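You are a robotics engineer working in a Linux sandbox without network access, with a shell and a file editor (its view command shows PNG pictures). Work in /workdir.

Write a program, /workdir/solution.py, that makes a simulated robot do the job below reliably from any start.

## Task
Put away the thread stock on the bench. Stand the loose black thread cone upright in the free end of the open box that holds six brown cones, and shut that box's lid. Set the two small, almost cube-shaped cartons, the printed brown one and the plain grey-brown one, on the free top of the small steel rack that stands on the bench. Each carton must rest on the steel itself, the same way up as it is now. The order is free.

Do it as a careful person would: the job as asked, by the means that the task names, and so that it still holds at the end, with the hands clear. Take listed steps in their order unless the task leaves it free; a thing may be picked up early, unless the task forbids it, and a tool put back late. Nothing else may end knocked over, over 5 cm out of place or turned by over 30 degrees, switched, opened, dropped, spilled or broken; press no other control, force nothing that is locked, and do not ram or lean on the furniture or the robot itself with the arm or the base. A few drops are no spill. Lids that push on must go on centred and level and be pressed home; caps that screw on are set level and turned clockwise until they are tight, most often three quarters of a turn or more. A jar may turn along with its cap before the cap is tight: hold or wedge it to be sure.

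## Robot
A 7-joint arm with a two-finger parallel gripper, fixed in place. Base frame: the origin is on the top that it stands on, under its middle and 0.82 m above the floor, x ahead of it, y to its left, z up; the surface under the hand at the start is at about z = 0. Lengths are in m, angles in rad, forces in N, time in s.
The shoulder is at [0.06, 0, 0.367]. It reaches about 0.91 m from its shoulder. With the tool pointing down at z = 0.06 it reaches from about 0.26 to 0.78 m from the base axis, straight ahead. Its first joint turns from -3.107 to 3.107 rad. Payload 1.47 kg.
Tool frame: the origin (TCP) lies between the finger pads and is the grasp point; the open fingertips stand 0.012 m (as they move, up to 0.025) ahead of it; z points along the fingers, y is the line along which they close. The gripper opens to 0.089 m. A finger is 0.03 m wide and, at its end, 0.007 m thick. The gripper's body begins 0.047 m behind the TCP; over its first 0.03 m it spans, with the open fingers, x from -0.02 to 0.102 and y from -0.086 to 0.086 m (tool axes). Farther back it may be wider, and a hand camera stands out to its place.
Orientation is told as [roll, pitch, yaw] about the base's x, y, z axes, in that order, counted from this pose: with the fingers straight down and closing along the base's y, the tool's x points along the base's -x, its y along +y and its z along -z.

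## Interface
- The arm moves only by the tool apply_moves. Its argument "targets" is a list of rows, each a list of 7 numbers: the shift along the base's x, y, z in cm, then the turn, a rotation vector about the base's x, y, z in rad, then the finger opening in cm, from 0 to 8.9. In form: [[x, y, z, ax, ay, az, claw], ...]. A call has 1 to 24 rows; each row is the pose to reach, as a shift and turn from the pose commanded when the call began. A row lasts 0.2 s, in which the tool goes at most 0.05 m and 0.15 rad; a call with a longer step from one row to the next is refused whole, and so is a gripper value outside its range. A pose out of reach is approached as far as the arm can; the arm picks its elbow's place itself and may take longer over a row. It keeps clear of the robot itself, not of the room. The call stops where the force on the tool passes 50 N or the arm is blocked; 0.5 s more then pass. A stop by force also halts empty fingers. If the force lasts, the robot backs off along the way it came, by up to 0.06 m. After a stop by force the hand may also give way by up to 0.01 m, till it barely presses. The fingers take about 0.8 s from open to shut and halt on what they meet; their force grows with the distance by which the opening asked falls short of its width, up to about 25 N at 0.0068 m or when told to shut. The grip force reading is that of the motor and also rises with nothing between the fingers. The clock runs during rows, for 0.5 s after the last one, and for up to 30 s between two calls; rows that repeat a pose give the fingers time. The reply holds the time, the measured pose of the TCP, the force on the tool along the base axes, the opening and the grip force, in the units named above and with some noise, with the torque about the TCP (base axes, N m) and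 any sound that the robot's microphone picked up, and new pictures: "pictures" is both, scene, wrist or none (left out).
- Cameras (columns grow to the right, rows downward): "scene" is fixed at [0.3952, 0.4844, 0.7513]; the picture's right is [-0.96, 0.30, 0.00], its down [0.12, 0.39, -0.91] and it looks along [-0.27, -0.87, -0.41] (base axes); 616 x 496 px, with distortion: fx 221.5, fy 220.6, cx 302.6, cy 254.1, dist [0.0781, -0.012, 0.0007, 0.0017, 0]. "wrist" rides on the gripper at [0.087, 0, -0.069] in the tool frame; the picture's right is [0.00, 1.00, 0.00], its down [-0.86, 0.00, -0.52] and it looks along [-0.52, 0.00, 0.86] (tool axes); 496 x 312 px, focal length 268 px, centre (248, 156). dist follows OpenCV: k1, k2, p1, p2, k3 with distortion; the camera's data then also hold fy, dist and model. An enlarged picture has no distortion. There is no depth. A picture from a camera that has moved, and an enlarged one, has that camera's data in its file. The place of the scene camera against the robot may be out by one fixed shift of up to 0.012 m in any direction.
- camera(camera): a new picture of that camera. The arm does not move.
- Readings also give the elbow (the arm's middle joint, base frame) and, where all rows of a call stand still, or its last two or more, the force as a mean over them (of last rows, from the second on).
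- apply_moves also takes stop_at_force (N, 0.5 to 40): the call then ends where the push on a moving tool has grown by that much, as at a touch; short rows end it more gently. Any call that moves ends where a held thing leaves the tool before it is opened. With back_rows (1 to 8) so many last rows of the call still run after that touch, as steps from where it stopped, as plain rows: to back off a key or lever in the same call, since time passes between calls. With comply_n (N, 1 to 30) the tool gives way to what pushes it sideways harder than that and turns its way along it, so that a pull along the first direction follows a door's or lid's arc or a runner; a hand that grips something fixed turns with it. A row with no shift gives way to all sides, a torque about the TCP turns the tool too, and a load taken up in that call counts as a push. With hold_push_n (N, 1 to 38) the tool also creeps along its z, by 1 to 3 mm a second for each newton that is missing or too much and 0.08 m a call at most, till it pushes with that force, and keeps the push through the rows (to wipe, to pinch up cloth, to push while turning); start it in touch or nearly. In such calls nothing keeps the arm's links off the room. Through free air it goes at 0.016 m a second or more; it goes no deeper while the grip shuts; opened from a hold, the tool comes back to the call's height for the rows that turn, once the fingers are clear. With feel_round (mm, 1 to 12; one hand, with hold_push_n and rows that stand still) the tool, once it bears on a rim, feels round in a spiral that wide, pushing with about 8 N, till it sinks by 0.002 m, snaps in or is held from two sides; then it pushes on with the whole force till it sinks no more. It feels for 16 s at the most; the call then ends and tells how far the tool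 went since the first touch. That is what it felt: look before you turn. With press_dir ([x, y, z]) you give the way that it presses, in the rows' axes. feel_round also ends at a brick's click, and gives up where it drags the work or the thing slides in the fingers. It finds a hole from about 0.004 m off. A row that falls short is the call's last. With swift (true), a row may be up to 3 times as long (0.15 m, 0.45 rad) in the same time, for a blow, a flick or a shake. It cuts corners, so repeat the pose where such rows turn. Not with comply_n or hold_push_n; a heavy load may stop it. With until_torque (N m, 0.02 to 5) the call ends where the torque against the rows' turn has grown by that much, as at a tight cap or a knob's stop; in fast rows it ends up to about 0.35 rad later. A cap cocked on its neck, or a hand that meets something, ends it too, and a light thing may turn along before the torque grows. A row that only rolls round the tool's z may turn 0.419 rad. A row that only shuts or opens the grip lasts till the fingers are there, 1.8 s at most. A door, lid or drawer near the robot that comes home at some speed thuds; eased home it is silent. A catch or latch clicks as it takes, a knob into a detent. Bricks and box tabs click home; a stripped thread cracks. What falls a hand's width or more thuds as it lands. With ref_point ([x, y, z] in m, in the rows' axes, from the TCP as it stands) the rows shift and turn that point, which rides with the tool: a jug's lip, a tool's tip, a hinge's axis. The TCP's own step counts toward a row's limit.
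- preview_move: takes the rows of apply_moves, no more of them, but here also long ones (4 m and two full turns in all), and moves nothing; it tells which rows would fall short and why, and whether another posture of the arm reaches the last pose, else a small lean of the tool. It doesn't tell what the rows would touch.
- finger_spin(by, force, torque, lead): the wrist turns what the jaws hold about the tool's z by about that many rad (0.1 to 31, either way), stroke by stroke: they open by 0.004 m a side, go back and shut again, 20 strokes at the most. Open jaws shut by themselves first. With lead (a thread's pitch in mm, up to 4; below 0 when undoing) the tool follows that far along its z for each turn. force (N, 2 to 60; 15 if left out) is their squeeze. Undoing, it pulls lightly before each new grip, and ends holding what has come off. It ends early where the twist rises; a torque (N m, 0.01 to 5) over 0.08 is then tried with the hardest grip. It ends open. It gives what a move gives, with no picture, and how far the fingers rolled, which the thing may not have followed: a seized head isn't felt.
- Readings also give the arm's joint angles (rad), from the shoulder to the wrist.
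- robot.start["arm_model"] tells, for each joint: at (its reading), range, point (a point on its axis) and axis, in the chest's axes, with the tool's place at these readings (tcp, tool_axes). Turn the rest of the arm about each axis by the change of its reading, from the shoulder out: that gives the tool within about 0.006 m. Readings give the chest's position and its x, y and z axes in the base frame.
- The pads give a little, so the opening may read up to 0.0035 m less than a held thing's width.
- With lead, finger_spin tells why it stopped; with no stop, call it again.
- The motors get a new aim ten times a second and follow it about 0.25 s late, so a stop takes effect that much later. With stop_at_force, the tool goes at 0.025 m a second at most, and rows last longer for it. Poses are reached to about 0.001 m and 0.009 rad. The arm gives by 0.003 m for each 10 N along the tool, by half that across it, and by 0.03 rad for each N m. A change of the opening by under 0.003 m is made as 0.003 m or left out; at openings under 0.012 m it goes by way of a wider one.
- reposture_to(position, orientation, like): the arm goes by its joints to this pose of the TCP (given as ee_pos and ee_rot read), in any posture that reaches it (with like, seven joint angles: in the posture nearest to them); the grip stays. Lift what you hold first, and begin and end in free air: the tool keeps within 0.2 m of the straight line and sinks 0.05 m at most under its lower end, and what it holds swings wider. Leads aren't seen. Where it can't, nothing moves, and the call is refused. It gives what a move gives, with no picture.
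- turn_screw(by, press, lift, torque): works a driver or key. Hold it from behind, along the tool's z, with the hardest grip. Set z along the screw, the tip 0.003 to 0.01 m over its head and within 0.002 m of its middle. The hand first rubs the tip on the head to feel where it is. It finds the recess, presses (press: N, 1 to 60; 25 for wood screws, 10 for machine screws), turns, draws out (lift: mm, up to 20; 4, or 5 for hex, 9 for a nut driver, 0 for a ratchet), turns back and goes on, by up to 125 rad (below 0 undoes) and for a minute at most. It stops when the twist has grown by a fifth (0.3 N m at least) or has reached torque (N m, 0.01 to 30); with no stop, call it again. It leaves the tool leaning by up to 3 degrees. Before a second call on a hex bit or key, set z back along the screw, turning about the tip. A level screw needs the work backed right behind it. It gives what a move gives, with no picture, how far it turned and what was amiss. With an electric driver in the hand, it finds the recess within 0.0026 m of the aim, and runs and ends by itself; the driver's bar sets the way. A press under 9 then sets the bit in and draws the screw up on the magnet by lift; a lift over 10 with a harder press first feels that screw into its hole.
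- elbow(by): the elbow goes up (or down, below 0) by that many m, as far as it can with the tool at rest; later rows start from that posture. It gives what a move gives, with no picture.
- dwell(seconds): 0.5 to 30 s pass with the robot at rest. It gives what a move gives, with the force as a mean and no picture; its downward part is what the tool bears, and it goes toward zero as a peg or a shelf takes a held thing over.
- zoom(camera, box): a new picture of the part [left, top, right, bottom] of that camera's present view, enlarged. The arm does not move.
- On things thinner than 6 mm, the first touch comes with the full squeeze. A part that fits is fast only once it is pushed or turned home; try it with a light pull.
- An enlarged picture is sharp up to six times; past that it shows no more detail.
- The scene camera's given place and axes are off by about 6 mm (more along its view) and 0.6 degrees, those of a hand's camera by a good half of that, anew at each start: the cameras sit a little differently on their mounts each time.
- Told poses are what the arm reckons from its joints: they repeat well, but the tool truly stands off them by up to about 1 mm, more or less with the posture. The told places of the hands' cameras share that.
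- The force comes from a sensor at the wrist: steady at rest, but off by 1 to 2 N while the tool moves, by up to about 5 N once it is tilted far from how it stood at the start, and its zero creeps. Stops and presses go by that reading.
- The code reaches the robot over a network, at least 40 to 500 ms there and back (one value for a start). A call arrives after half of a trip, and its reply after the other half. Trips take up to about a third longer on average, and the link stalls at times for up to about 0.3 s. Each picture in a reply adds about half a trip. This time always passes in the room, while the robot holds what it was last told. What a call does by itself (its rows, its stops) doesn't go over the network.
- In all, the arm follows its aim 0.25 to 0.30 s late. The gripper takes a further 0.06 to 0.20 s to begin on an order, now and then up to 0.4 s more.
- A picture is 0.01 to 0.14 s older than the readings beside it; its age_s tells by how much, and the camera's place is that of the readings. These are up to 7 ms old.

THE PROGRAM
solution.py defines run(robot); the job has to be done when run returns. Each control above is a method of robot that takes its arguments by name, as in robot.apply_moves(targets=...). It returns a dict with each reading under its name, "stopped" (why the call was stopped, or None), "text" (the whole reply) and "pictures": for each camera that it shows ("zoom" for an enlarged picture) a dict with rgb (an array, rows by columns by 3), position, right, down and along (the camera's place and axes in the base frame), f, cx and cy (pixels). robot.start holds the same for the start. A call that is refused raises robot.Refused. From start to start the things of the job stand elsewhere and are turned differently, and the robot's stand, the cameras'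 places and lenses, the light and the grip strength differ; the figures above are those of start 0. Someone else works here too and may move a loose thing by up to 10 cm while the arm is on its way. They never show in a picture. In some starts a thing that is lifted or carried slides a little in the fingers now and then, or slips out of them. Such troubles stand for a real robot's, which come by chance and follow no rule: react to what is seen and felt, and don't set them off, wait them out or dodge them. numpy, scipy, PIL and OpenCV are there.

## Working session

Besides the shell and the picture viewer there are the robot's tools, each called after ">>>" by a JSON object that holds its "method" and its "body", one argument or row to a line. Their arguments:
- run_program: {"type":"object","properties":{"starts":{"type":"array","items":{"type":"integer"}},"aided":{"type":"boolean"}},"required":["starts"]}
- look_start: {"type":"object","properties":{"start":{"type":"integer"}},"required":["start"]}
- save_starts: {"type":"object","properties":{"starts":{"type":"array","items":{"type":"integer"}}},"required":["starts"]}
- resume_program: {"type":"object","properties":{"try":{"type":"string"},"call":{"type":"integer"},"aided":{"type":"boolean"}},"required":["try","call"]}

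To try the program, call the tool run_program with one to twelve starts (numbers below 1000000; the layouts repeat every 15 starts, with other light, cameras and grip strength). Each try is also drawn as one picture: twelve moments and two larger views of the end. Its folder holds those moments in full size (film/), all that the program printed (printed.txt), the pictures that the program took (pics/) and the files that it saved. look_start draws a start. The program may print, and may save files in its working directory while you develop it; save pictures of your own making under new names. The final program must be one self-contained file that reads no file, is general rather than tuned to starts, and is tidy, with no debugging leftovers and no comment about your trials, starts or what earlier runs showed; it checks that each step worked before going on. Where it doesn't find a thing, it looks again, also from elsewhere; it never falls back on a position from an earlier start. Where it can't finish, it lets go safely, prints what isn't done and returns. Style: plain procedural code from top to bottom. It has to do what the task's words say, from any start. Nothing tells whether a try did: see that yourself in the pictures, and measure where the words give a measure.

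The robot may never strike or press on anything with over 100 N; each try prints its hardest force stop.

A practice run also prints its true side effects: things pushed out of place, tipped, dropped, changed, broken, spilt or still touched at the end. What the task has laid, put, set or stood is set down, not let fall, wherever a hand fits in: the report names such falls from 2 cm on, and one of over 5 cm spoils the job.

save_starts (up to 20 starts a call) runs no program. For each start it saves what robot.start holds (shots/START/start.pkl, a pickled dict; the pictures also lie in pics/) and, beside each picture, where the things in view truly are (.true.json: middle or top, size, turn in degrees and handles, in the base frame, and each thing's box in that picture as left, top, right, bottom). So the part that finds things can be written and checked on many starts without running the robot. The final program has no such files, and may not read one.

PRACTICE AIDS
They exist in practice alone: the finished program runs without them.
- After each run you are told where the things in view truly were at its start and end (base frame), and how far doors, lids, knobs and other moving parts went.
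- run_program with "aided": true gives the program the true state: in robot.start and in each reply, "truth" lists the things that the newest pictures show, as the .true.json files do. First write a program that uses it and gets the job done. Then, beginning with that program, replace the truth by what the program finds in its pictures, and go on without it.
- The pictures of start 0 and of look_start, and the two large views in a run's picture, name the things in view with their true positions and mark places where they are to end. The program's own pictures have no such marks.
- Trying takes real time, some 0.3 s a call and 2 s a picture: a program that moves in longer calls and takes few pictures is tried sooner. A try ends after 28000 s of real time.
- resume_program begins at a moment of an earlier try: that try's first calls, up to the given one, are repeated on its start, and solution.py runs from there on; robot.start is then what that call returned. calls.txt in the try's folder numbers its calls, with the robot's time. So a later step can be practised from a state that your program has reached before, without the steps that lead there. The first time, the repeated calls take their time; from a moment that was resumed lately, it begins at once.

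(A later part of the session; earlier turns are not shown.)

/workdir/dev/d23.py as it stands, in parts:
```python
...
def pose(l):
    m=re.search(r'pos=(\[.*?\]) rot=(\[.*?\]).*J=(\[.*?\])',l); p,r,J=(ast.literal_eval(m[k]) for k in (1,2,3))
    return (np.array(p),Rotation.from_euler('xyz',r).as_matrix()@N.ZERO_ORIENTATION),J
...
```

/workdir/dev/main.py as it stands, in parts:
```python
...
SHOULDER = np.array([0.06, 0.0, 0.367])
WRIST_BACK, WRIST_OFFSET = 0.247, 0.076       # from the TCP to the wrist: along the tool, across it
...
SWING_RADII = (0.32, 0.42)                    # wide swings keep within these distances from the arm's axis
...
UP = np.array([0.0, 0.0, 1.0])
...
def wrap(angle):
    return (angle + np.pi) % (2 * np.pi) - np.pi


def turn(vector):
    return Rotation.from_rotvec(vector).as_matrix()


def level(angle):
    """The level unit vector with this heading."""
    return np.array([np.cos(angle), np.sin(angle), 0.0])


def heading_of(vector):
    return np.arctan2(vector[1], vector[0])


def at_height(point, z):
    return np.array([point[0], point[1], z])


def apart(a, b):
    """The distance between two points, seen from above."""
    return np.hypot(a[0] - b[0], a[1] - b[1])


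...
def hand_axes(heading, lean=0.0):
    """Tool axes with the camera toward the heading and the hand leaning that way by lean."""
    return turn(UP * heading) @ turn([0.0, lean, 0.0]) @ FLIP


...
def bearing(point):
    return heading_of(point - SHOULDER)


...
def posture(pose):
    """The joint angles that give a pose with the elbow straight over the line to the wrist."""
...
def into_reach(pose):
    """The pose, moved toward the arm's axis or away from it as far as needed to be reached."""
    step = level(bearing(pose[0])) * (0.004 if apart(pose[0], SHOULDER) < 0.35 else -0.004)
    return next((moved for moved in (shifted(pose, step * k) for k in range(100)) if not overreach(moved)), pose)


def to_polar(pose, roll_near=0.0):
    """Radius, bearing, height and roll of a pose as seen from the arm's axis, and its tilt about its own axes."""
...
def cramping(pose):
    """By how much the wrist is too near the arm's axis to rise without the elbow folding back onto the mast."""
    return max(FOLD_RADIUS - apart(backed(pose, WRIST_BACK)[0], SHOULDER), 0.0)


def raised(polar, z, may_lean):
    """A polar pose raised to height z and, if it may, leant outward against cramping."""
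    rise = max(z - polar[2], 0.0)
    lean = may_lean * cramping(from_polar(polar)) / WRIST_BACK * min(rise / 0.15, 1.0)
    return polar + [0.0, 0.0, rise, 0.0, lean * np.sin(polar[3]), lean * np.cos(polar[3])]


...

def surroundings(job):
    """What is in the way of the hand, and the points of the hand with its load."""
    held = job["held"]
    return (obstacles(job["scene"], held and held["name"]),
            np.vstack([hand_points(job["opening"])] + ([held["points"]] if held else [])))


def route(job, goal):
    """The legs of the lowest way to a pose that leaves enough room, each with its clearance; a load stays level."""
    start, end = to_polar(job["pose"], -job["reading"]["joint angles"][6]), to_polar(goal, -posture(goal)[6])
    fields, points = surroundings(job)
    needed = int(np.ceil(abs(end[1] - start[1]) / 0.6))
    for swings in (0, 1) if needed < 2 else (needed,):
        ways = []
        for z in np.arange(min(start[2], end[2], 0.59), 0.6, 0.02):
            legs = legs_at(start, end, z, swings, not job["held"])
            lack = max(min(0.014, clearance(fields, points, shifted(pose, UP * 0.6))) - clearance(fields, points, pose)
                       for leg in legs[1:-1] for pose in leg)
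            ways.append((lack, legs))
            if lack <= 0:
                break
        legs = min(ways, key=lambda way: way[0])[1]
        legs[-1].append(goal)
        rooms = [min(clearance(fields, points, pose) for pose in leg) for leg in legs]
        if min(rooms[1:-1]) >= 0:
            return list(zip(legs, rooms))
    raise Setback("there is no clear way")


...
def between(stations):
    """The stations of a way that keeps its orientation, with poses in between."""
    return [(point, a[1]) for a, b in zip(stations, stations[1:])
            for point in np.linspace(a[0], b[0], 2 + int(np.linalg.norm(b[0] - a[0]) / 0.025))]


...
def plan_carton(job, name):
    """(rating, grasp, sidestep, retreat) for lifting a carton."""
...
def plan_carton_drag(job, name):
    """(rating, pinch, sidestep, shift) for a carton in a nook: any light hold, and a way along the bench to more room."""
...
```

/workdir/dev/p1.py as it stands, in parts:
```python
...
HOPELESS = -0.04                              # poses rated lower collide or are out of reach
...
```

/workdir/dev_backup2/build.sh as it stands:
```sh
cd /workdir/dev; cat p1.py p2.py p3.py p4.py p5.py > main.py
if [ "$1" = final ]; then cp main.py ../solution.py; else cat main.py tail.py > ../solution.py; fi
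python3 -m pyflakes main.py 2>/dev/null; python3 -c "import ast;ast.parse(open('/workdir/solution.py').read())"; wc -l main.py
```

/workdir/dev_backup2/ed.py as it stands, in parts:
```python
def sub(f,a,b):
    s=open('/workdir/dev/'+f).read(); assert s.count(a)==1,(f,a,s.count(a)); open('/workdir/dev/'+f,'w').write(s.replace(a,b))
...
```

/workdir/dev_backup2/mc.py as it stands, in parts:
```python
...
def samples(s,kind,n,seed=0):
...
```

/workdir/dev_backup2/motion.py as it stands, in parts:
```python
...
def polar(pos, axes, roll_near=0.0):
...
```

```bash
cd /workdir; cat dev/p2.py dev/p3.py; cat dev/tail.py
```

```text
# ---------------------------------------------------------------- finding things

def peaks(score, spacing, floor, count):
    """(column, row, value) of the strongest local maxima."""
    rows, columns = np.nonzero((score >= ndimage.maximum_filter(score, spacing)) & (score > floor))
    found = []
    for k in np.argsort(-score[rows, columns]):
        if len(found) < count and all(np.hypot(columns[k] - c, rows[k] - r) > spacing / 2 for c, r, _ in found):
            found.append((columns[k], rows[k], float(score[rows[k], columns[k]])))
    return found


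def fit_rectangle(views, near, angles, outlines, reach, cell):
    """The place and angle at which these concentric outlines best meet edges at near's height."""
    grid = make_grid(near, reach * 1.42 + np.hypot(*outlines[0]) / 2 + 0.01, cell)
    colour, seen = overlay(views, grid, near[2])
    colour = blur(colour, max(0.001 / cell, 0.6))
    valid = cv2.erode(np.float32(seen > 0.05), np.ones((3, 3)), iterations=int(np.ceil(0.003 / cell)))
    slopes = [cv2.Sobel(colour, -1, 1 - k, k) / (8 * cell) * 0.005 * valid[..., None] for k in (0, 1)]
    best = {"score": -1.0}
    for angle in angles:
        local = make_grid(near, np.array(outlines[0]) / 2 + reach + 0.004, cell, angle)
        to_grid = np.column_stack([turn(UP * angle)[:2, :2], grid_cells(grid, local["map"][:, 2])])
        middle, window = (np.array(local["shape"]) - 1) / 2, (2 * int(reach / cell) + 1,) * 2
        halves = []
        for axis in (0, 1):
            normal = level(angle + axis * np.pi / 2)
            slope = cv2.warpAffine(np.dstack([slopes[0] * float(normal[0]) + slopes[1] * float(normal[1]), valid]),
                                   to_grid, local["shape"], flags=cv2.INTER_LINEAR | cv2.WARP_INVERSE_MAP)
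            for size in outlines:
                run_length = 2 * int(size[1 - axis] * 0.22 / cell) + 1
                mean = cv2.blur(slope, (1, run_length) if axis == 0 else (run_length, 1))
                step = np.linalg.norm(mean[..., :3], axis=2) / np.maximum(mean[..., 3], 0.5)
                strength = step / (step + 0.2)
                for side in (-0.5, 0.5):
                    for half in (-0.24, 0.24):
                        shift = np.array([side, half] if axis == 0 else [half, side]) * size / cell
                        halves.append(cv2.getRectSubPix(strength, window, tuple(middle + shift)))
        _, score, _, spot = cv2.minMaxLoc(np.mean(halves, 0))
        if score > best["score"]:
            column, row = middle + spot - (np.array(window) - 1) / 2
            best = {"score": score, "top": grid_point(local, column, row, near[2]), "angle": angle}
    return best


def find_rectangle(views, near, outlines, reach, angle=None, spread=np.pi / 2):
    """A rough fit within reach and spread, then a fine one."""
    angles = (angle or 0.0) + np.arange(-spread, spread + 1e-6, np.radians(3))
    rough = fit_rectangle(views, near, angles, outlines, reach, 0.0015)
    return fit_rectangle(views, rough["top"], rough["angle"] + np.radians(np.arange(-3, 3.1, 0.5)), outlines, 0.003, 0.0005)


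def mean_colour(views, top, angle, size):
    colour, seen = overlay(views, make_grid(top, np.array(size) / 2, 0.002, angle), top[2])
    return np.median(colour[seen > 0.05], 0) if (seen > 0.05).any() else np.zeros(3)


def share_at(heights, z, tolerance):
    """For each cell of the height map, 1 if it is trusted to lie at height z."""
    return np.float32((abs(heights["height"] - z) < tolerance) & (heights["trust"] > 0.3))


def mean_inside(grid, image, top, angle, size):
    inside = np.zeros(image.shape, np.uint8)
    cv2.fillConvexPoly(inside, grid_cells(grid, corners(top, angle, size)).round().astype(np.int32), 1)
    return float(image[inside > 0].mean()) if inside.any() else 0.0


def find_tubes(views, grid, z, dark_thread):
    """The open tops of cone tubes at height z: a light ring round a dark hole, and how clear each is."""
    colour, seen = overlay(views, grid, z)
    light = blur(colour[..., 0], max(0.001 / grid["cell"], 0.5))

    def circle(radius):
        shifts = [level(angle)[:2] * radius / grid["cell"] for angle in np.arange(12) * np.pi / 6]
        return np.array([cv2.warpAffine(light, np.column_stack([np.eye(2), shift]), grid["shape"]) for shift in shifts])

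    ring = circle(TUBE_RADIUS)
    score = ring.min(0) - blur(colour[..., 0], 0.002 / grid["cell"])
    if dark_thread:
        score = np.minimum(score, 2 * (ring.mean(0) - np.sort(circle(0.0135), 0)[:8].mean(0)))
    spacing = 2 * int(0.012 / grid["cell"]) + 1
    score *= cv2.erode(np.float32(seen > 0.05), np.ones((spacing, spacing)))
    return [(grid_point(grid, column, row, z), value) for column, row, value in peaks(score, spacing, 0.2, 20)]


def line_strength(views, start, end):
    """How clearly the views show an edge along this line (0 to 1)."""
    strengths = []
    for view in views:
        pixels = project(view, np.linspace(start, end, 40)[4:-4])
        run = pixels[-1] - pixels[0]
        normal = np.array([-run[1], run[0]]) / (np.linalg.norm(run) + 1e-9)
        sides = np.float32([pixels - 1.5 * normal, pixels + 1.5 * normal])
        valid = cv2.remap(view["weight"], sides, None, cv2.INTER_LINEAR).min(0) > 0.05
        if valid.sum() >= 12 and np.linalg.norm(run) > 12:
            colours = cv2.remap(view["colour"], sides, None, cv2.INTER_LINEAR)
            step = np.linalg.norm((colours[1] - colours[0])[valid].mean(0))
            strengths.append(step / (step + 0.2))
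    return np.mean(strengths) if strengths else 0.0


def surface_height(views, top, angle, size, span):
    """The height within span of top's at which the views agree best about this patch, and how well."""
    grid = make_grid(top, np.array(size) / 2, 0.002, angle)
    levels = top[2] + np.arange(-span, span + 1e-6, 0.001)
    scores = [agreement(views, grid, z, (5, 5)).mean() for z in levels]
    return levels[np.argmax(scores)], max(scores)


def sharpness(views, point):
    """How well the views agree that something small lies at this point."""
    return agreement(views, make_grid(point, 0.008, 0.002), point[2], (5, 5)).mean()


def box_outlines():
    return BOX_SIZE, tuple(np.array(BOX_SIZE) - 2 * BOX_WALL)


def hinge_of(box):
    return box["top"] - box["front"] * BOX_SIZE[1] / 2


def on_lid(box, angle, distance):
    """The point on the lid's middle line, this far from the hinge, when it stands open by this angle."""
    return hinge_of(box) + (box["front"] * np.cos(angle) + UP * np.sin(angle)) * distance


def lid_strength(views, box, angle):
    """How clearly the views show the outline of a lid that stands open by this angle."""
    along = np.cross(UP, box["front"]) * BOX_SIZE[0] / 2
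    hinge, edge = hinge_of(box), on_lid(box, angle, LID_LENGTH)
    return np.mean([line_strength(views, a, b) for a, b in
                    ((hinge - along, edge - along), (hinge + along, edge + along), (edge - along, edge + along))])


def find_box(views):
    """The open box: a tight group of cone tubes, the rim round them, and the lid on one long side."""
    found = [(top, value) for top, value in find_tubes(views, covered_grid(views, 0.0015), BROWN_CONE_TOP, True)
             if sharpness(views, top) > 0.55]
    groups = [[tube for tube in found if apart(tube[0], (a + b) / 2) < 0.063] for a, _ in found for b, _ in found]
    group = max(groups, key=lambda members: sum(value for _, value in members), default=[])
    if len(group) < 5:
        return None
    tubes = np.array([point for point, _ in group])
    long_way = heading_of(np.linalg.svd(tubes - tubes.mean(0))[2][0])
    box = find_rectangle(views, at_height(tubes.mean(0), BOX_RIM), box_outlines(), 0.065, long_way, 0.5)
    along = level(box["angle"])
    box["free_way"] = along * np.sign((box["top"] - tubes.mean(0)) @ along)
    first_cone = ((tubes - box["top"]) @ box["free_way"]).max()
    box["free_span"] = (first_cone + CONE_RADIUS, BOX_SIZE[0] / 2 - BOX_WALL)
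    lids = [{"front": side * np.cross(UP, along), "lid": angle}
            for side in (-1, 1) for angle in np.radians(np.arange(70, 135, 1.5))]
    return box | max(lids, key=lambda lid: lid_strength(views, box | lid, lid["lid"]))


def in_free_end(box, point):
    return within(box, BOX_SIZE, point) and (point - box["top"]) @ box["free_way"] > box["free_span"][0] + 0.01


def bench_colour(views, heights):
    colour, _ = overlay(views, heights["grid"], 0.0)
    return np.median(colour[share_at(heights, 0.0, 0.003) > 0], 0)


def bare_spots(heights):
    """Places where the bench top is plainly seen to be free, each with the share of free top farther round it."""
    near, wide = (cv2.blur(share_at(heights, 0.0, 0.007), (size, size))[::12, ::12] for size in (25, 65))
    return [(grid_point(heights["grid"], 12 * column, 12 * row, 0.0), wide[row, column])
            for row, column in np.argwhere(near > 0.6)]


def find_cone(views, scene):
    """The loose black cone: a tube at its height, not among the brown ones, over a body darker than the bench."""
    box, found = scene["box"], []
    for top, value in find_tubes(views, covered_grid(views, 0.0015), CONE_HEIGHT, True):
        if box and within(box, np.array(BOX_SIZE) + 0.03, top):
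            if not in_free_end(box, top):
                continue
            top = top + UP * BOX_FLOOR
        darkness = scene["bench"][0] - mean_colour(views, at_height(top, 0.02), 0.0, (0.02, 0.02))[0]
        score = value * sharpness(views, top)
        if darkness > 0.3 and score > 0.2:
            found.append({"top": top, "score": score})
    return max(found, key=lambda cone: cone["score"], default=None)


def find_lying_cone(views, scene, near, reach, least):
    """The black cone on its side within reach of a place: a grey tapered body between the light ends of its tube."""
    grid = make_grid(near, reach + 0.05, 0.001)
    colour, seen = overlay(views, grid, LYING_HEIGHT)
    black = np.float32(np.clip(((scene["bench"] - colour) @ [0.25, 2.5, 0.0] - 0.25) / 0.4, 0, 1) * (seen > 0.05))
    light = np.float32(np.clip(colour[..., 0] - scene["bench"][0], -0.6, 0.3) * (seen > 0.05))
    possible = raise_blocks(grid, np.zeros_like(light), known_blocks(scene, CONE)) == 0
    possible &= np.hypot(*(np.indices(light.shape) - len(light) // 2)) < reach / grid["cell"]
    offsets = np.dstack(np.meshgrid(*[np.arange(-50, 51) * grid["cell"]] * 2))
    best = {"score": least}
    for angle in np.radians(np.arange(0, 360, 4)):
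        along, across = offsets @ level(angle)[:2], abs(offsets @ level(angle + np.pi / 2)[:2])
        beyond = np.maximum(abs(along - 0.002) - 0.029, across - 0.0185 + 0.1 * along)
        ends = 3 * ((abs(along - 0.036) < 0.004) & (across < 0.006)) + ((abs(along + 0.032) < 0.003) & (across < 0.018))
        body, border, ends = (np.float32(part / part.sum()) for part in (beyond < 0, abs(beyond - 0.004) < 0.004, ends))
        fit = cv2.filter2D(black, -1, body - border) + 0.3 * cv2.filter2D(light, -1, ends - body)
        _, score, _, (column, row) = cv2.minMaxLoc(fit * possible)
        if score > best["score"]:
            best = {"score": score, "top": grid_point(grid, column, row, 2 * LYING_HEIGHT), "angle": angle}
    return best if "top" in best else None


def find_other_cones(views, scene):
    """The tops of the taller cones near the black one that are not yet known; they are too slim for the height map."""
    known = [scene[CONE]["top"]] + scene["other cones"]
    return [top for top, value in find_tubes(views, make_grid(known[0], 0.22, 0.0015), OTHER_CONE_TOP, False)
            if value > 0.4 and min(apart(top, other) for other in known) > 0.03
            and not (scene["box"] and within(scene["box"], BOX_SIZE, top))]


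def find_carton(views, heights, scene, name):
    """An upright carton on the bench or on a known thing: a lone level top of its size, height and colour."""
    grid, kind, found = heights["grid"], CARTONS[name], []
    bench = np.zeros_like(heights["height"])
    supports = raise_blocks(grid, bench, known_blocks(scene, name))
    for base in (bench, np.where(supports > 0, supports, np.inf)):
        share = share_at(heights, base + kind["height"] - TOP_SAG / 2, 0.009)
        lone = cv2.blur(share, (19, 19)) - 0.7 * cv2.blur(share, (51, 51))
        for column, row, _ in peaks(lone * np.isfinite(base), 19, 0.3, 8):
            near = grid_point(grid, column, row, base[row, column] + kind["height"] - TOP_SAG)
            if abs(near[2] - supports[row, column]) < 0.025:
                continue
            carton = find_rectangle(views, near, kind["outlines"], 0.03)
            filled = mean_inside(grid, share, carton["top"], carton["angle"], kind["size"])
            around = mean_inside(grid, share, carton["top"], carton["angle"], np.array(kind["size"]) + 0.08)
            light, redness, _ = mean_colour(views, carton["top"], carton["angle"], (0.08, 0.045)) - scene["bench"]
            if filled > 0.6 and filled - around > 0.3 and kind["redness"][0] < redness < kind["redness"][1] and light > -0.6:
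                found.append(carton | {"score": carton["score"] + filled - around})
    return max(found, key=lambda carton: carton["score"], default=None)


def find_rack(views, heights):
    """The rack's free top: the largest level patch well above the bench, and its edges."""
    grid = heights["grid"]
    _, z, (column, row) = max((patch.max(), z, cv2.minMaxLoc(patch)[3]) for z in np.arange(0.16, 0.34, 0.005)
                              for patch in [blur(share_at(heights, z, 0.004), 14)])
    near = grid_point(grid, column, row, z)
    near[2], _ = surface_height(views, near, 0.0, (0.1, 0.1), 0.008)
    rack = find_rectangle(views, near, (RACK_FREE_SIZE,), 0.055)
    if mean_inside(grid, share_at(heights, near[2], 0.008), rack["top"], rack["angle"], RACK_FREE_SIZE) < 0.45:
        return None
    depth, width = RACK_FREE_SIZE
    rack["front"] = level(rack["angle"]) * np.sign((SHOULDER - rack["top"]) @ level(rack["angle"]))
    raised = np.float32(np.sign(heights["height"] - near[2] + 0.01) * (heights["trust"] > 0.3))
    open_way = min((side * np.cross(UP, rack["front"]) for side in (-1, 1)), key=lambda way: mean_inside(
        grid, raised, rack["top"] + way * (width / 2 + 0.06), rack["angle"], (depth * 0.7, 0.07)))
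    for out, along in ((open_way * width / 2, rack["front"] * depth / 2), (rack["front"] * depth / 2, open_way * width / 2)):
        rack["top"] = max((rack["top"] + out / np.linalg.norm(out) * shift for shift in np.arange(-0.02, 0.02, 0.001)),
                          key=lambda top: line_strength(views, top + out - along, top + out + along))
    return rack | {"open_way": open_way}


# ---------------------------------------------------------------- clearance

def known_blocks(scene, without):
    """(middle of the top, angle, size) of everything whose shape is known."""
    blocks = [(PLATE_TOP, 0.0, PLATE_SIZE)]
    blocks += [(at_height(SHOULDER, 0.45), angle, (0.13, 0.06)) for angle in np.arange(4) * np.pi / 4]
    cones = scene["other cones"] + ([scene[CONE]["top"]] if scene[CONE] and without != CONE else [])
    blocks += [(top, angle, (0.044, 0.02)) for top in cones for angle in np.arange(4) * np.pi / 4]
    blocks += [(scene[name]["top"] + UP * TOP_SAG, scene[name]["angle"], kind["size"])
               for name, kind in CARTONS.items() if scene[name] and name != without]
    rack, box = scene["rack"], scene["box"]
    if rack:
        blocks.append((rack["top"], rack["angle"], np.array(RACK_FREE_SIZE) + 0.016))
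        corner = rack["top"] + rack["front"] * (RACK_FREE_SIZE[0] - RACK_LEG) / 2 + rack["open_way"] * (RACK_FREE_SIZE[1] - RACK_LEG) / 2
        blocks.append((corner - UP * RACK_SHEET, rack["angle"], (RACK_LEG + 0.012,) * 2))
        for beyond, width in ((0.07, 0.14), (0.25, 0.22)):
            stock = rack["top"] - rack["open_way"] * (RACK_FREE_SIZE[1] / 2 + beyond) + UP * 0.1
            blocks.append((stock, rack["angle"], (RACK_FREE_SIZE[0], width)))
        wall = rack["top"] - rack["front"] * (RACK_FREE_SIZE[0] / 2 + 0.1)
        blocks.append((at_height(wall, 1.5), rack["angle"], (0.2, 2.0)))
    if box and box["lid"] < 0.1:
        blocks.append((box["top"], box["angle"], BOX_SIZE))
    elif box:
        (length, width), (taken, _) = BOX_SIZE, box["free_span"]
        for side in (-1, 1):
            blocks.append((box["top"] + side * box["front"] * (width - BOX_WALL) / 2, box["angle"], (length, BOX_WALL)))
        blocks.append((box["top"] + box["free_way"] * (length - BOX_WALL) / 2, box["angle"], (BOX_WALL, width)))
        blocks.append((box["top"] + box["free_way"] * (taken - length / 2) / 2, box["angle"], (taken + length / 2, width)))
        for share in np.linspace(0.1, 1.0, 10):
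            blocks.append((on_lid(box, box["lid"], share * LID_LENGTH), box["angle"], (length, 0.006)))
    return blocks


def paint(grid, field, top, angle, size, combine):
    """Within a rectangle, replace the field by combine(field)."""
    inside = np.zeros(field.shape, np.uint8)
    outline = grid_cells(grid, corners(top, angle, size))
    cv2.fillConvexPoly(inside, (outline * 16).round().astype(np.int32), 1, shift=4)
    field[inside > 0] = combine(field[inside > 0])


def raise_blocks(grid, field, blocks):
    """A copy of a field of heights with these blocks standing in it."""
    field = field.copy()
    for top, angle, size in blocks:
        paint(grid, field, top, angle, size, lambda old: np.maximum(old, top[2]))
    return field


def clutter_heights(scene, heights):
    """The height map without its specks and without the things whose shape is known."""
    grid = heights["grid"]
    field = cv2.medianBlur(np.where(heights["trust"] > 0.33, heights["height"], 0).astype(np.float32), 5)
    for top, angle, size in known_blocks(scene, None):
        paint(grid, field, top, angle, np.array(size) + 0.05, lambda old: np.where(old < top[2] + 0.015, 0, old))
    paint(grid, field, PLATE_TOP, 0.0, np.array(PLATE_SIZE) + 0.02, lambda old: 0)
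    if scene["box"]:
        paint(grid, field, scene["box"]["top"], scene["box"]["angle"], np.array(BOX_SIZE) + 0.02, lambda old: 0)
    field = cv2.morphologyEx(field, cv2.MORPH_OPEN, np.ones((5, 5)))
    field = cv2.erode(cv2.morphologyEx(field, cv2.MORPH_CLOSE, np.ones((9, 9))), np.ones((3, 3)))
    to_coarse = np.column_stack([np.eye(2) * ROOM["cell"] / grid["cell"], grid_cells(grid, ROOM["map"][:, 2])])
    return cv2.warpAffine(field, to_coarse, ROOM["shape"], flags=cv2.INTER_NEAREST | cv2.WARP_INVERSE_MAP)


def obstacles(scene, without=None):
    """For each margin, widest first: the heights of all that is in the way, and the gap under the rack's top."""
    rack, blocks = scene["rack"], known_blocks(scene, without)
    ceiling = rack["top"][2] - RACK_SHEET if rack else 0.0
    lower = [block for block in blocks
             if not (rack and block[0][2] > ceiling + 0.01 and within(rack, np.add(RACK_FREE_SIZE, (0, 0.28)), block[0]))]
    tops, floors = (raise_blocks(ROOM, scene["clutter"], some) for some in (blocks, lower))
    discs = [cv2.getStructuringElement(cv2.MORPH_ELLIPSE, (2 * round(m / ROOM["cell"]) + 1,) * 2) for m in MARGINS]
    return [(margin, cv2.dilate(tops, disc) + margin, cv2.dilate(floors, disc) + margin, ceiling - margin)
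            for disc, margin in zip(discs, MARGINS)]


def clearance(fields, points, pose):
    """The widest margin that these points of the tool frame keep in a pose; below 0 if they collide."""
    points = pose[0] + points @ pose[1].T
    columns, rows = grid_cells(ROOM, points).round().astype(int).clip(0, ROOM["shape"][0] - 1).T
    z = points[:, 2]
    for margin, tops, floors, ceiling in fields:
        if ((z > tops[rows, columns]) | ((z > floors[rows, columns]) & (z < ceiling))).all():
            return margin
    return -0.01


# ---- dev logging
import sys, time, pickle
_run, _record = run, record
np.set_printoptions(precision=4, suppress=True, linewidth=220)
_last = {}
def record(job, reply):
    _record(job, reply)
    _last["n"] = _last.get("n", -1) + 1
    st = (reply.get("stopped") or "")[:110]
    print(f"  [{_last['n']}] t={reply['t']} pos={reply['ee_pos']} rot={reply['ee_rot']} F={reply['force']} w={reply['grip_width']} g={reply['grip_force']} J={reply['joint angles']} {reply.get('heard') or ''} {st}")
    for t in reply.get("truth", []):
        if t["name"] in ("Sitarvik thread box", "grey thread box") or (t["name"] == "thread cone" and abs(t["size"][2] - 0.083) < 0.002) or (t["name"] == "lid" and abs(t["pivot"][2] - 0.098) < 0.01 and t["now"] > 0.5):
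            key = (t.get("pivot") or t["centre"], t.get("yaw"), t.get("tilt"), t.get("now"))
            old = _last.get(t["name"])
            if old is None or np.linalg.norm(np.subtract(old[0], key[0])) > 0.002 or old[2] != key[2] or old[3] != key[3]:
                print("      TRUTH", t["name"], key)
                _last[t["name"]] = key
        elif t["name"] != "lid" and "centre" in t:
            seen = _last.setdefault("all" + t["name"], [])
            d = min([np.linalg.norm(np.subtract(p, t["centre"])) for p in seen] + [1])
            if d > 0.0025:
                if d < 0.03: print("BUMPED", t["name"], t["centre"], round(d, 4))
                seen.append(t["centre"])
    return reply
def _logged(name, show):
    f = globals()[name]
    def g(*a, **k):
        t0 = time.process_time()
        try:
            r = f(*a, **k)
        except Setback as e:
            print(f"> {name} SETBACK {e}"); raise
        print(f"> {name} ({time.process_time() - t0:.1f}s)", show(r, *a)); sys.stdout.flush()
        return r
    globals()[name] = g
def _pose(p): return f"{p[0]} head={np.degrees(heading_of(p[1][:, 0])):.0f} lean={lean_of(p):.2f} J={posture(p)[4:].round(2)}"
_logged("find_things", lambda r, job, views, h, names: (len(views), job["mount"], {k: job["scene"][k] for k in list(names) + ["other cones"]}))
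_logged("route", lambda r, job, goal: (round(max(p[0][2] for l, _ in r for p in l), 3), [m for _, m in r]))
_logged("confirm_tube", lambda r, v, top, reach: (r, r - top))
_logged("find_lying_cone", lambda r, *a: r)
_logged("confirm_outline", lambda r, v, th, o: (r, r["top"] - th["top"]))
_logged("plan_cone", lambda r, job: (round(r[0], 4), _pose(r[1])))
_logged("plan_carton", lambda r, job, name: (name, round(r[0], 4), _pose(r[1]), r[2], r[3]))
_logged("plan_carton_drag", lambda r, job, name: (name, round(r[0], 4), _pose(r[1]), r[1][1][2].round(2), r[2], r[3]))
_logged("leave_nook", lambda r, job: job["pose"][0])
_logged("plan_cone_rescue", lambda r, job: (r[0], _pose(r[1]), r[2]))
_logged("plan_cone_parking", lambda r, job, lean: _pose(r))
_logged("plan_lid_sweep", lambda r, job: (_pose(r[1]), r[-1][0]))
_logged("surface_height", lambda r, *a: r)
_logged("set_down", lambda r, job, place, *a: _pose(place))
def run(robot):
    out = sys.stdout
    sys.stdout = open("log.txt", "w")
    try:
        _run(robot)
    finally:
        sys.stdout.flush(); sys.stdout = out
        print("".join(l[:200] for l in open("log.txt") if l[0] not in " >")[-900:])
```

```bash
cd /workdir; grep -n -A14 "^def to_polar" dev/main_old.py; grep -n -A22 "^def raised" dev/main_old.py; cat dev/ed.py; cat dev/d23.py; cat dev/mc.py
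```

```text
689:def to_polar(pose, roll_near=0.0):
690-    """Radius, bearing, height, tilt (two parts) and roll of a pose, as seen from the arm's axis."""
691-    local = turn(-UP * bearing(pose[0])) @ pose[1] @ FLIP
692-    side = np.cross(UP, local[:, 2])
693-    tilt = side * np.arctan2(np.linalg.norm(side), local[2, 2]) / max(np.linalg.norm(side), 1e-9)
694-    roll = roll_near + wrap(heading_of(turn(-tilt) @ local[:, 0]) - roll_near)
695-    return np.array([apart(pose[0], SHOULDER), bearing(pose[0]), pose[0][2], tilt[0], tilt[1], roll])
696-
697-
698-def from_polar(polar):
699-    radius, angle, z, tilt_x, tilt_y, roll = polar
700-    return (at_height(SHOULDER, z) + radius * level(angle),
701-            turn(UP * angle) @ turn([tilt_x, tilt_y, 0.0]) @ turn(UP * roll) @ FLIP)
702-
703-
797:def raised(polar, z):
798-    """A polar pose raised to height z; near the arm's axis it also leans out, lest the elbow fold back onto the mast."""
799-    rise = max(z - polar[2], 0.0)
800-    lack = max(SWING_RADII[0] - apart(backed(from_polar(polar), WRIST_BACK)[0], SHOULDER), 0.0)
801-    return polar + [0.0, 0.0, rise, 0.0, lack / WRIST_BACK * min(rise / 0.2, 1.0), 0.0]
802-
803-
804-def legs_at(start, end, z):
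805-    """The way between two polar poses that crosses over at height z: rise, draw in, swing, reach out, sink."""
806-    swings = int(np.ceil(abs(end[1] - start[1]) / 0.6))
807-    inner = [raised(np.append(np.clip(polar[0], *SWING_RADII), polar[1:]), z) for polar in (start, end)]
808-    stations = [start, raised(start, z), *np.linspace(*inner, swings + 1 if swings > 1 else 0), raised(end, z), end]
809-    return [[into_reach(from_polar(polar)) for polar in np.linspace(a, b, 16)] for a, b in zip(stations, stations[1:])]
810-
811-
812-def route(job, goal):
813-    """The legs of the lowest way to a pose that leaves enough room, each with its clearance."""
814-    start, end = to_polar(job["pose"], -job["reading"]["joint angles"][6]), to_polar(goal, -posture(goal)[6])
815-    fields = obstacles(job["scene"], job["held"] and job["held"]["name"])
816-    points = np.vstack([hand_points(job["opening"])] + ([job["held"]["points"]] if job["held"] else []))
817-    ways = []
818-    for z in np.arange(min(start[2], end[2], 0.59), 0.6, 0.02):
819-        legs = legs_at(start, end, z)
def sub(f,a,b):
    s=open('/workdir/dev/'+f).read(); assert s.count(a)==1,(f,a,s.count(a)); open('/workdir/dev/'+f,'w').write(s.replace(a,b))
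def between(f,a,b,new):
    s=open('/workdir/dev/'+f).read(); i=s.index(a); j=s.index(b,i+1) if b else len(s); open('/workdir/dev/'+f,'w').write(s[:i]+new+s[j:])
# old against new interpolation on logged empty-hand travels
import sys,glob,re,ast; sys.path.insert(0,'dev')
import numpy as np, main as N, main_old as O
from scipy.spatial.transform import Rotation
def pose(l):
    m=re.search(r'pos=(\[.*?\]) rot=(\[.*?\]).*J=(\[.*?\])',l); p,r,J=(ast.literal_eval(m[k]) for k in (1,2,3))
    return (np.array(p),Rotation.from_euler('xyz',r).as_matrix()@N.ZERO_ORIENTATION),J
def stats(legs):
    P=[p for l in legs for p in l[::3]]; J=np.array([N.posture(p) for p in P])
    return np.array([J[:,5].min(),abs(J[:,4]).max(),abs(J[:,6]).max(),(-N.UPPER_ARM*np.sin(J[:,1]+N.UPPER_ARM_SKEW)).max()])
for d in sys.argv[1:]:
    L=open(d+'/log.txt').read().split('\n'); idx=[i for i,l in enumerate(L) if l.startswith('> route')]
    for i in idx:
        a=[l for l in L[:i] if l.startswith('  [')][-1]; j=i+1
        while j<len(L) and not L[j].startswith('>'): j+=1
        seg=[l for l in L[i:j] if l.startswith('  [')]
        if not seg: continue
        (p0,J0),(p1,J1)=pose(a),pose(seg[-1]); z=float(re.search(r'float64\((.*?)\)',L[i])[1])
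        s,e=O.to_polar(p0,-J0[6]),O.to_polar(p1,-J1[6]); so=stats(O.legs_at(s,e,z))
        s,e=N.to_polar(p0,-J0[6]),N.to_polar(p1,-J1[6]); n=int(np.ceil(abs(e[1]-s[1])/0.6)); sn=stats(N.legs_at(s,e,z,n if n>1 else 0,True))
        assert np.allclose(N.from_polar(s)[1],p0[1],atol=1e-6)
        if sn[0]<min(so[0]-0.1,0.5) or sn[1]>max(so[1]+0.2,1.0) or sn[2]>max(so[2]+0.1,2.7) or sn[3]>max(so[3]+0.01,0.14): print(d[5:],a[2:8],p0[0].round(2),p1[0].round(2),so.round(2),sn.round(2))
import sys,copy; sys.path.insert(0,'dev')
from d9 import *
from main import *
cv2.setNumThreads(1)
def scene_of(s):
    f=f'dev/scene{s}.pkl'
    if not os.path.exists(f):
        views,m,hm=get(s)
        scene = dict.fromkeys(THINGS) | {"other cones": [], "bare spots": [], "clutter": np.zeros(ROOM["shape"], np.float32)}
        job={'scene':scene,'last seen':{}}
        scene["bench"], scene["bare spots"] = bench_colour(views, hm), bare_spots(hm)
        find_things(job,views,hm,list(THINGS)); scene['clutter']=clutter_heights(scene,hm)
        pickle.dump(scene,open(f,'wb'))
    return pickle.load(open(f,'rb'))
I=(np.zeros(3),np.eye(3))
def free(sc,name,pts):
    pts=pts[pts[:,2]>0.012]
    return clearance(obstacles(sc,name),pts,I)>=0.004
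def samples(s,kind,n,seed=0):
    rng=np.random.default_rng(seed+s); base=scene_of(s); k=0
    while k<n:
        sc=copy.deepcopy(base); a=rng.uniform(0,2*np.pi); d=rng.uniform(0.05,0.1)
        if kind in('stand','lie'):
            sc[CONE]['top']=sc[CONE]['top']+level(a)*d
            if not free(sc,CONE,np.vstack([cone_points(sc[CONE]),cone_points(sc[CONE])+UP*0.013])): continue
            if kind=='lie': sc[CONE]={'top':at_height(sc[CONE]['top']-level(a)*0.04,0.038),'angle':a+np.pi+rng.normal()*0.15}
            name=CONE
        else:
            sc['box']['lid']=0.0; sc[CONE]=None
            job={'scene':sc,'failed poses':[]}
            if 'order' not in base: base['order']=easier_first(job)
            name=base['order'][k%2]
            if k%2: sc[base['order'][0]]={'top':sc['rack']['top']+sc['rack']['front']*RACK_SLOTS[0]+UP*0.095,'angle':sc['rack']['angle']+np.pi/2}
            sc[name]['top']=sc[name]['top']+level(a)*d; sc[name]['angle']+=rng.normal()*0.15
            if not free(sc,name,carton_points(sc[name],CARTONS[name]['size'],0.07)): continue
        k+=1
        yield name,{'scene':sc,'failed poses':[]}
if __name__=='__main__':
  kind,n=sys.argv[1],int(sys.argv[2])
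  for s in map(int,sys.argv[3:]):
    R=[]; t=time.time()
    for name,job in samples(s,kind,n):
        if name==CONE:
            r=-1 if kind=='lie' else plan_cone(job)[0]
            if r<HOPELESS/2: r=plan_cone_rescue(job)[0]
        else:
            r=plan_carton(job,name)[0]
        R.append(r)
        if r<-0.03: print('   ',name[:5],job['scene'][name]['top'][:2],round(np.degrees(job['scene'][name].get('angle',0))),round(r,3))
    R=np.array(R); print(kind,s,'bad',(R<HOPELESS).sum(),'poor',(R<-0.02).sum(),'of',n,'%.1fs each'%((time.time()-t)/n),flush=True)
```

```bash
cd /workdir/dev; cat > /tmp/e.py <<'EOF'
from ed import *
between('p4.py','def to_polar','def record','''def to_polar(pose, roll_near, loaded):
    """Radius, bearing, height, roll and tilt of a pose as seen from the arm's axis; with a load the tilt rolls along."""
    back, angle = -pose[1][:, 2], bearing(pose[0])
    side = np.cross(UP, back)
    tilt = side * np.arctan2(np.linalg.norm(side), back[2]) / max(np.linalg.norm(side), 1e-9)
    roll = roll_near + wrap(heading_of(turn(-tilt) @ pose[1][:, 0]) - angle - roll_near)
    return np.array([apart(pose[0], SHOULDER), angle, pose[0][2], roll, *(turn(-UP * (angle + roll * loaded)) @ tilt)[:2]])


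def from_polar(polar, loaded):
    radius, angle, z, roll, tilt_x, tilt_y = polar
    tilt = turn(UP * (angle + roll * loaded)) @ [tilt_x, tilt_y, 0.0]
    return at_height(SHOULDER, z) + radius * level(angle), turn(tilt) @ hand_axes(angle + roll)


''')
between('p4.py','def raised','def surroundings','''def raised(polar, z, loaded):
    """A polar pose raised to height z; an empty hand also leans outward against cramping."""
    rise = max(z - polar[2], 0.0)
    lean = 0.0 if loaded else cramping(from_polar(polar, False)) / WRIST_BACK * min(rise / 0.15, 1.0)
    return polar + [0.0, 0.0, rise, 0.0, 0.0, lean]


def legs_at(start, end, z, swings, loaded):
    """The way between two polar poses that crosses over at height z: rise, draw in, swing, reach out, sink."""
    inner = [raised(np.append(np.clip(polar[0], *SWING_RADII), polar[1:]), z, loaded) for polar in (start, end)]
    stations = [start, raised(start, z, loaded), *np.linspace(*inner, swings and swings + 1), raised(end, z, loaded), end]
    return [[into_reach(from_polar(polar, loaded)) for polar in np.linspace(a, b, 16)] for a, b in zip(stations, stations[1:])]


''')
sub('p4.py','''    start, end = to_polar(job["pose"], -job["reading"]["joint angles"][6]), to_polar(goal, -posture(goal)[6])
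    fields, points = surroundings(job)
''','''    fields, points = surroundings(job)
    loaded = bool(job["held"])
    start, end = to_polar(job["pose"], -job["reading"]["joint angles"][6], loaded), to_polar(goal, -posture(goal)[6], loaded)
''')
sub('p4.py','legs_at(start, end, z, swings, not job["held"])','legs_at(start, end, z, swings, loaded)')
EOF
python3 /tmp/e.py 2>&1 || (cp /tmp/e.py ./e_tmp.py && python3 e_tmp.py; rm e_tmp.py); sh build.sh; cd ..; sed -i 's/s,e=N.to_polar(p0,-J0\[6\]),N.to_polar(p1,-J1\[6\])/s,e=N.to_polar(p0,-J0[6],False),N.to_polar(p1,-J1[6],False)/; s/else 0,True))/else 0,False))/; s/N.from_polar(s)\[1\]/N.from_polar(s,False)[1]/' dev/d23.py; python3 dev/d23.py runs/026_start{43,60,72,63,64}; python3 - <<'EOF'
import sys; sys.path.insert(0,'/workdir/dev')
from main import *
p=(np.array([0.3,-0.2,0.1]),turn([0.1,0.2,0])@hand_axes(1.0,0.3))
for L in (True,False):
    q=from_polar(to_polar(p,0,L),L); print(np.allclose(q[0],p[0]),np.allclose(q[1],p[1]), to_polar(p,0,L))
EOF
```

```text
Traceback (most recent call last):
  File "/tmp/e.py", line 1, in <module>
    from ed import *
ModuleNotFoundError: No module named 'ed'
1479 main.py
True True [ 0.31240999 -0.69473828  0.1         1.72853816  0.22619472  0.31887986]
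True True [ 0.31240999 -0.69473828  0.1         1.72853816 -0.35045341  0.17329406]Traceback (most recent call last):
  File "/workdir/dev/d23.py", line 12, in <module>
    L=open(d+'/log.txt').read().split('\n'); idx=[i for i,l in enumerate(L) if l.startswith('> route')]
      ~~~~^^^^^^^^^^^^^^
FileNotFoundError: [Errno 2] No such file or directory: 'runs/026_start63/log.txt'
```

```bash
cd /workdir; ls runs | grep 026; cat > dev/d24.py <<'EOF'
import sys; sys.path.insert(0,'dev')
from mc import *
n=int(sys.argv[1])
for s in map(int,sys.argv[2:]):
    bad=0
    for name,job in samples(s,'carton',n):
        r=plan_carton(job,name)[0]
        if r>=HOPELESS: continue
        bad+=1; c=job['scene'][name]; line=f"  {name[:5]} {c['top'][:2].round(3)} {np.degrees(c['angle']):.0f} r={r:.3f}"
        for k in range(3):
            t=time.time(); sc,pinch,side,shift=plan_carton_drag(job,name); dt=time.time()-t
            line+=f" | drag {sc:.3f} {shift[:2].round(2)} z={pinch[1][2].round(2)} {dt:.0f}s"
            if sc<=HOPELESS: line+=' NONE'; break
            c['top']=c['top']+shift; r=plan_carton(job,name)[0]; line+=f" -> {r:.3f}"
            if r>=HOPELESS: break
        print(line,flush=True)
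    print('scene',s,'bad',bad,'of',n,flush=True)
EOF
(timeout 550 python3 dev/d24.py 40 0 2 3 > /tmp/a.txt 2>&1 &) ; timeout 550 python3 dev/d24.py 40 7 11 12 > /tmp/b.txt 2>&1; cat /tmp/a.txt /tmp/b.txt
```

```text
026_start43
026_start60
026_start65
026_start66
026_start67
026_start68
026_start69
026_start70
026_start71
026_start72
026_start73
026_start74
  plain [-0.012 -0.264] 84 r=-0.061 | drag -0.005 [0.05 0.05] z=[-0.15  0.2  -0.97] 5s -> 0.006
  plain [-0.013 -0.247] 100 r=-0.061 | drag -0.002 [0.07 0.02] z=[-0.15  0.   -0.99] 5s -> 0.003
  plain [-0.008 -0.247] 95 r=-0.061 | drag -0.002 [0.03 0.03] z=[-0.15  0.   -0.99] 5s -> 0.003
scene 0 bad 3 of 40
  plain [-0.004 -0.283] -92 r=-0.061 | drag -0.003 [0.03 0.02] z=[-0.   -0.2  -0.98] 6s -> 0.003
  plain [-0.004 -0.257] -88 r=-0.061 | drag -0.002 [0.03 0.02] z=[-0.   -0.2  -0.98] 7s -> 0.004
scene 2 bad 2 of 40
  print [0.284 0.392] -92 r=-0.061 | drag -0.001 [-0.07  0.02] z=[-0.3   0.   -0.96] 8s -> 0.019
  print [0.284 0.359] -73 r=-0.062 | drag 0.002 [-0.05  0.05] z=[-0.29  0.1  -0.95] 7s -> 0.017
scene 3 bad 2 of 40
  plain [ 0.269 -0.297] -10 r=-0.062 | drag 0.004 [-0.02  0.03] z=[-0.43  0.   -0.9 ] 9s -> 0.016
scene 7 bad 1 of 40
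  plain [ 0.006 -0.273] 88 r=-0.061 | drag 0.001 [0.03 0.03] z=[-0.   -0.2  -0.98] 6s -> 0.003
scene 11 bad 1 of 40
scene 12 bad 0 of 40
```

```bash
cd /workdir; grep -n -v "^  \[" runs/026_start43/log.txt | cut -c1-230 | grep -v "route\|confirm_outline (" | sed -n 10,60p; grep -n "TRUTH grey" -B1 runs/026_start43/log.txt | cut -c1-160; ls runs/026_start43; sed -n 140,150p runs/026_start43/calls.txt | cut -c1-200
```

```text
122:> confirm_tube (0.0s) (array([ 0.6007, -0.1211,  0.083 ]), array([ 0.001 , -0.0015,  0.    ]))
125:> confirm_tube (0.0s) (array([ 0.6007, -0.1206,  0.083 ]), array([0.    , 0.0005, 0.    ]))
129:      TRUTH thread cone ([0.6, -0.12, 0.162], 90.0, 0, None)
132:      TRUTH thread cone ([0.6, -0.12, 0.201], 90.0, 0, None)
134:      TRUTH thread cone ([0.466, -0.265, 0.202], -129.0, 0, None)
136:      TRUTH thread cone ([0.456, -0.269, 0.202], -120.0, 0, None)
138:      TRUTH thread cone ([0.456, -0.271, 0.194], -120.0, 0, None)
142:      TRUTH thread cone ([0.456, -0.271, 0.179], -120.0, 0, None)
144:      TRUTH thread cone ([0.456, -0.271, 0.116], -120.0, 0, None)
146:      TRUTH thread cone ([0.456, -0.27, 0.051], -120.0, 0, None)
148:      TRUTH thread cone ([0.457, -0.27, 0.045], -120.0, 0, None)
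151:> set_down (0.0s) [ 0.4562 -0.2696  0.071 ] head=90 lean=-0.00 J=[ 0.01  0.43 -2.17]
155:> confirm_tube (0.0s) (array([ 0.4572, -0.2686,  0.086 ]), array([0.001, 0.001, 0.   ]))
156:> plan_lid_sweep (0.8s) ('[ 0.5302 -0.4143  0.1794] head=90 lean=0.00 J=[ 0.01  0.96 -2.3 ]', array([ 0.5302, -0.2377,  0.15  ]))
163:      TRUTH lid ([0.53, -0.323, 0.098], None, None, 16.4)
165:      TRUTH lid ([0.53, -0.323, 0.098], None, None, 14.9)
171:> surface_height (0.0s) (np.float64(0.09700000000000002), np.float32(0.74375427))
172:> plan_carton (3.0s) ('printed brown carton', np.float64(0.0021), '[ 0.196  -0.2139  0.075 ] head=-84 lean=-0.00 J=[-0.01  0.09  0.47]', array([-0.,  0., -0.]), array([-0.,  0., -0.]))
173:> plan_carton (2.7s) ('plain grey carton', np.float64(-0.0039), '[ 0.0907 -0.2196  0.06  ] head=-90 lean=-0.00 J=[ 0.01 -0.05  0.13]', array([-0.,  0., -0.]), array([-0.,  0., -0.]))
174:> plan_carton (2.9s) ('printed brown carton', np.float64(0.0021), '[ 0.196  -0.2139  0.075 ] head=-84 lean=-0.00 J=[-0.01  0.09  0.47]', array([-0.,  0., -0.]), array([-0.,  0., -0.]))
187:      TRUTH Sitarvik thread box ([0.199, -0.223, 0.171], 6.0, 0, None)
190:      TRUTH Sitarvik thread box ([0.195, -0.218, 0.389], 7.0, 16, None)
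192:      TRUTH Sitarvik thread box ([0.173, -0.53, 0.39], 90.0, 0, None)
194:      TRUTH Sitarvik thread box ([0.173, -0.53, 0.329], 90.0, 0, None)
196:      TRUTH Sitarvik thread box ([0.173, -0.53, 0.32], 90.0, 0, None)
199:> set_down (0.0s) [ 0.1621 -0.5293  0.3442] head=0 lean=-0.00 J=[ 0.    1.2  -1.39]
203:> plan_carton (2.9s) ('plain grey carton', np.float64(0.0027), '[ 0.0907 -0.2196  0.06  ] head=-90 lean=-0.00 J=[ 0.01 -0.05  0.13]', array([-0.,  0., -0.]), array([-0.,  0., -0.]))
212:      TRUTH grey thread box ([0.037, -0.262, 0.043], 90.0, 0, None)
214:> confirm_outline SETBACK it does not stand where it should
215:plain grey carton: it does not stand where it should
241:> find_things (0.6s) (6, array([ 0.001 , -0.0028, -0.0091, -0.0076, -0.001 , -0.0019]), {'plain grey carton': {'score': 1.173049509525299, 'top': array([ 0.038 , -0.2613,  0.081 ]), 'angle': np.float64(-1.5707963267948966)}, '
242:> plan_carton (3.5s) ('plain grey carton', np.float64(-0.0611), '[ 0.038  -0.2613  0.06  ] head=-90 lean=-0.00 J=[-0.01  0.02 -0.08]', array([-0.,  0., -0.]), array([-0.,  0., -0.]))
249:plain grey carton: stopped in row 2: the force on the tool changed by as much as was asked; the commanded pose now lies on the row's line, as far along as the tool got
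267:> find_things (0.3s) (4, array([ 0.001 , -0.0028, -0.0091, -0.0076, -0.001 , -0.0019]), {'plain grey carton': {'score': 1.214328110218048, 'top': array([ 0.036 , -0.2618,  0.081 ]), 'angle': np.float64(-1.5707963267948966)}, '
268:> plan_carton (3.4s) ('plain grey carton', np.float64(-0.0646), '[ 0.036  -0.2618  0.06  ] head=-90 lean=0.30 J=[-0.06  0.49 -0.03]', array([-0.,  0., -0.]), array([-0.,  0., -0.]))
274:plain grey carton: stopped in row 10: the force on the tool changed by as much as was asked; the commanded pose now lies on the row's line, as far along as the tool got
300:> find_things (0.3s) (6, array([ 0.001 , -0.0028, -0.0091, -0.0076, -0.001 , -0.0019]), {'plain grey carton': {'score': 1.1891891062259674, 'top': array([ 0.0363, -0.2619,  0.081 ]), 'angle': np.float64(-1.562069680534925)}, '
301:> plan_carton (3.6s) ('plain grey carton', np.float64(-0.0691), '[ 0.0361 -0.2419  0.06  ] head=-90 lean=-0.00 J=[-0.   -0.01 -0.1 ]', array([-0.,  0., -0.]), array([-0.,  0., -0.]))
311:plain grey carton: stopped in row 10: the force on the tool changed by as much as was asked; the commanded pose now lies on the row's line, as far along as the tool got
330:> find_things (0.3s) (4, array([ 0.001 , -0.0028, -0.0091, -0.0076, -0.001 , -0.0019]), {'plain grey carton': {'score': 1.1717715859413147, 'top': array([ 0.0355, -0.262 ,  0.081 ]), 'angle': np.float64(-1.579522973054868)}, '
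331:> plan_carton (3.3s) ('plain grey carton', np.float64(-0.0691), '[ 0.0354 -0.282   0.06  ] head=-90 lean=-0.00 J=[ 0.    0.06 -0.08]', array([-0.,  0., -0.]), array([-0.,  0., -0.]))
336:plain grey carton: stopped in row 13: the force on the tool changed by as much as was asked; the commanded pose now lies on the row's line, as far along as the tool got
360:> find_things (0.3s) (6, array([ 0.001 , -0.0028, -0.0091, -0.0076, -0.001 , -0.0019]), {'plain grey carton': {'score': 1.1736891269683838, 'top': array([ 0.0361, -0.2611,  0.081 ]), 'angle': np.float64(-1.5707963267948966)}, 
361:> plan_carton (3.3s) ('plain grey carton', np.float64(-0.0726), '[ 0.0361 -0.2411  0.06  ] head=-90 lean=0.30 J=[-0.07  0.46 -0.03]', array([-0.,  0., -0.]), array([-0.,  0., -0.]))
367:plain grey carton: stopped in row 22: the force on the tool changed by as much as was asked; the commanded pose now lies on the row's line, as far along as the tool got
385:> find_things (0.3s) (4, array([ 0.001 , -0.0028, -0.0091, -0.0076, -0.001 , -0.0019]), {'plain grey carton': {'score': 1.1840645968914032, 'top': array([ 0.0355, -0.2616,  0.081 ]), 'angle': np.float64(1.5620696805349295)}, '
386:> plan_carton (3.8s) ('plain grey carton', np.float64(-0.0726), '[ 0.0353 -0.2816  0.06  ] head=-90 lean=0.30 J=[-0.05  0.53 -0.03]', array([-0.,  0., -0.]), array([-0.,  0., -0.]))
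393:plain grey carton: stopped in row 18: the force on the tool changed by as much as was asked; the commanded pose now lies on the row's line, as far along as the tool got
419:> find_things (0.4s) (6, array([ 0.001 , -0.0028, -0.0091, -0.0076, -0.001 , -0.0019]), {'plain grey carton': {'score': 1.2109318971633911, 'top': array([ 0.0362, -0.2614,  0.081 ]), 'angle': np.float64(-1.562069680534925)}, '
420:> plan_carton (3.7s) ('plain grey carton', np.float64(-0.0728), '[ 0.0362 -0.2614  0.06  ] head=90 lean=-0.00 J=[0.01 0.02 3.04]', array([-0.,  0., -0.]), array([-0.,  0., -0.]))
431:plain grey carton: stopped in row 5: the force on the tool changed by as much as was asked; the commanded pose now lies on the row's line, as far along as the tool got
4-      TRUTH Sitarvik thread box ([0.198, -0.224, 0.05], 6.0, 0, None)
5:      TRUTH grey thread box ([0.09, -0.22, 0.043], 90.0, 0, None)
--
211-  [136] t=383.5 pos=[0.0912, -0.2206, 0.1354] rot=[0.002, 0.002, 1.571] F=[0.0, 0.0, 0.2] w=0.0876 g=0.0 J=[-1.503, -0.431, 0.11, 3.114, 0.101, 0.457, 0.079
212:      TRUTH grey thread box ([0.037, -0.262, 0.043], 90.0, 0, None)
calls.txt
film
film.png
log.txt
pics
printed.txt
solution.py
140 398.1 s apply_moves
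141 401.6 s apply_moves
142 406.2 s apply_moves
143 408.0 s reposture_to
144 409.1 s apply_moves
145 411.7 s apply_moves
146 413.2 s reposture_to
147 414.4 s apply_moves
148 416.7 s apply_moves
149 417.9 s apply_moves
150 420.4 s apply_moves
```

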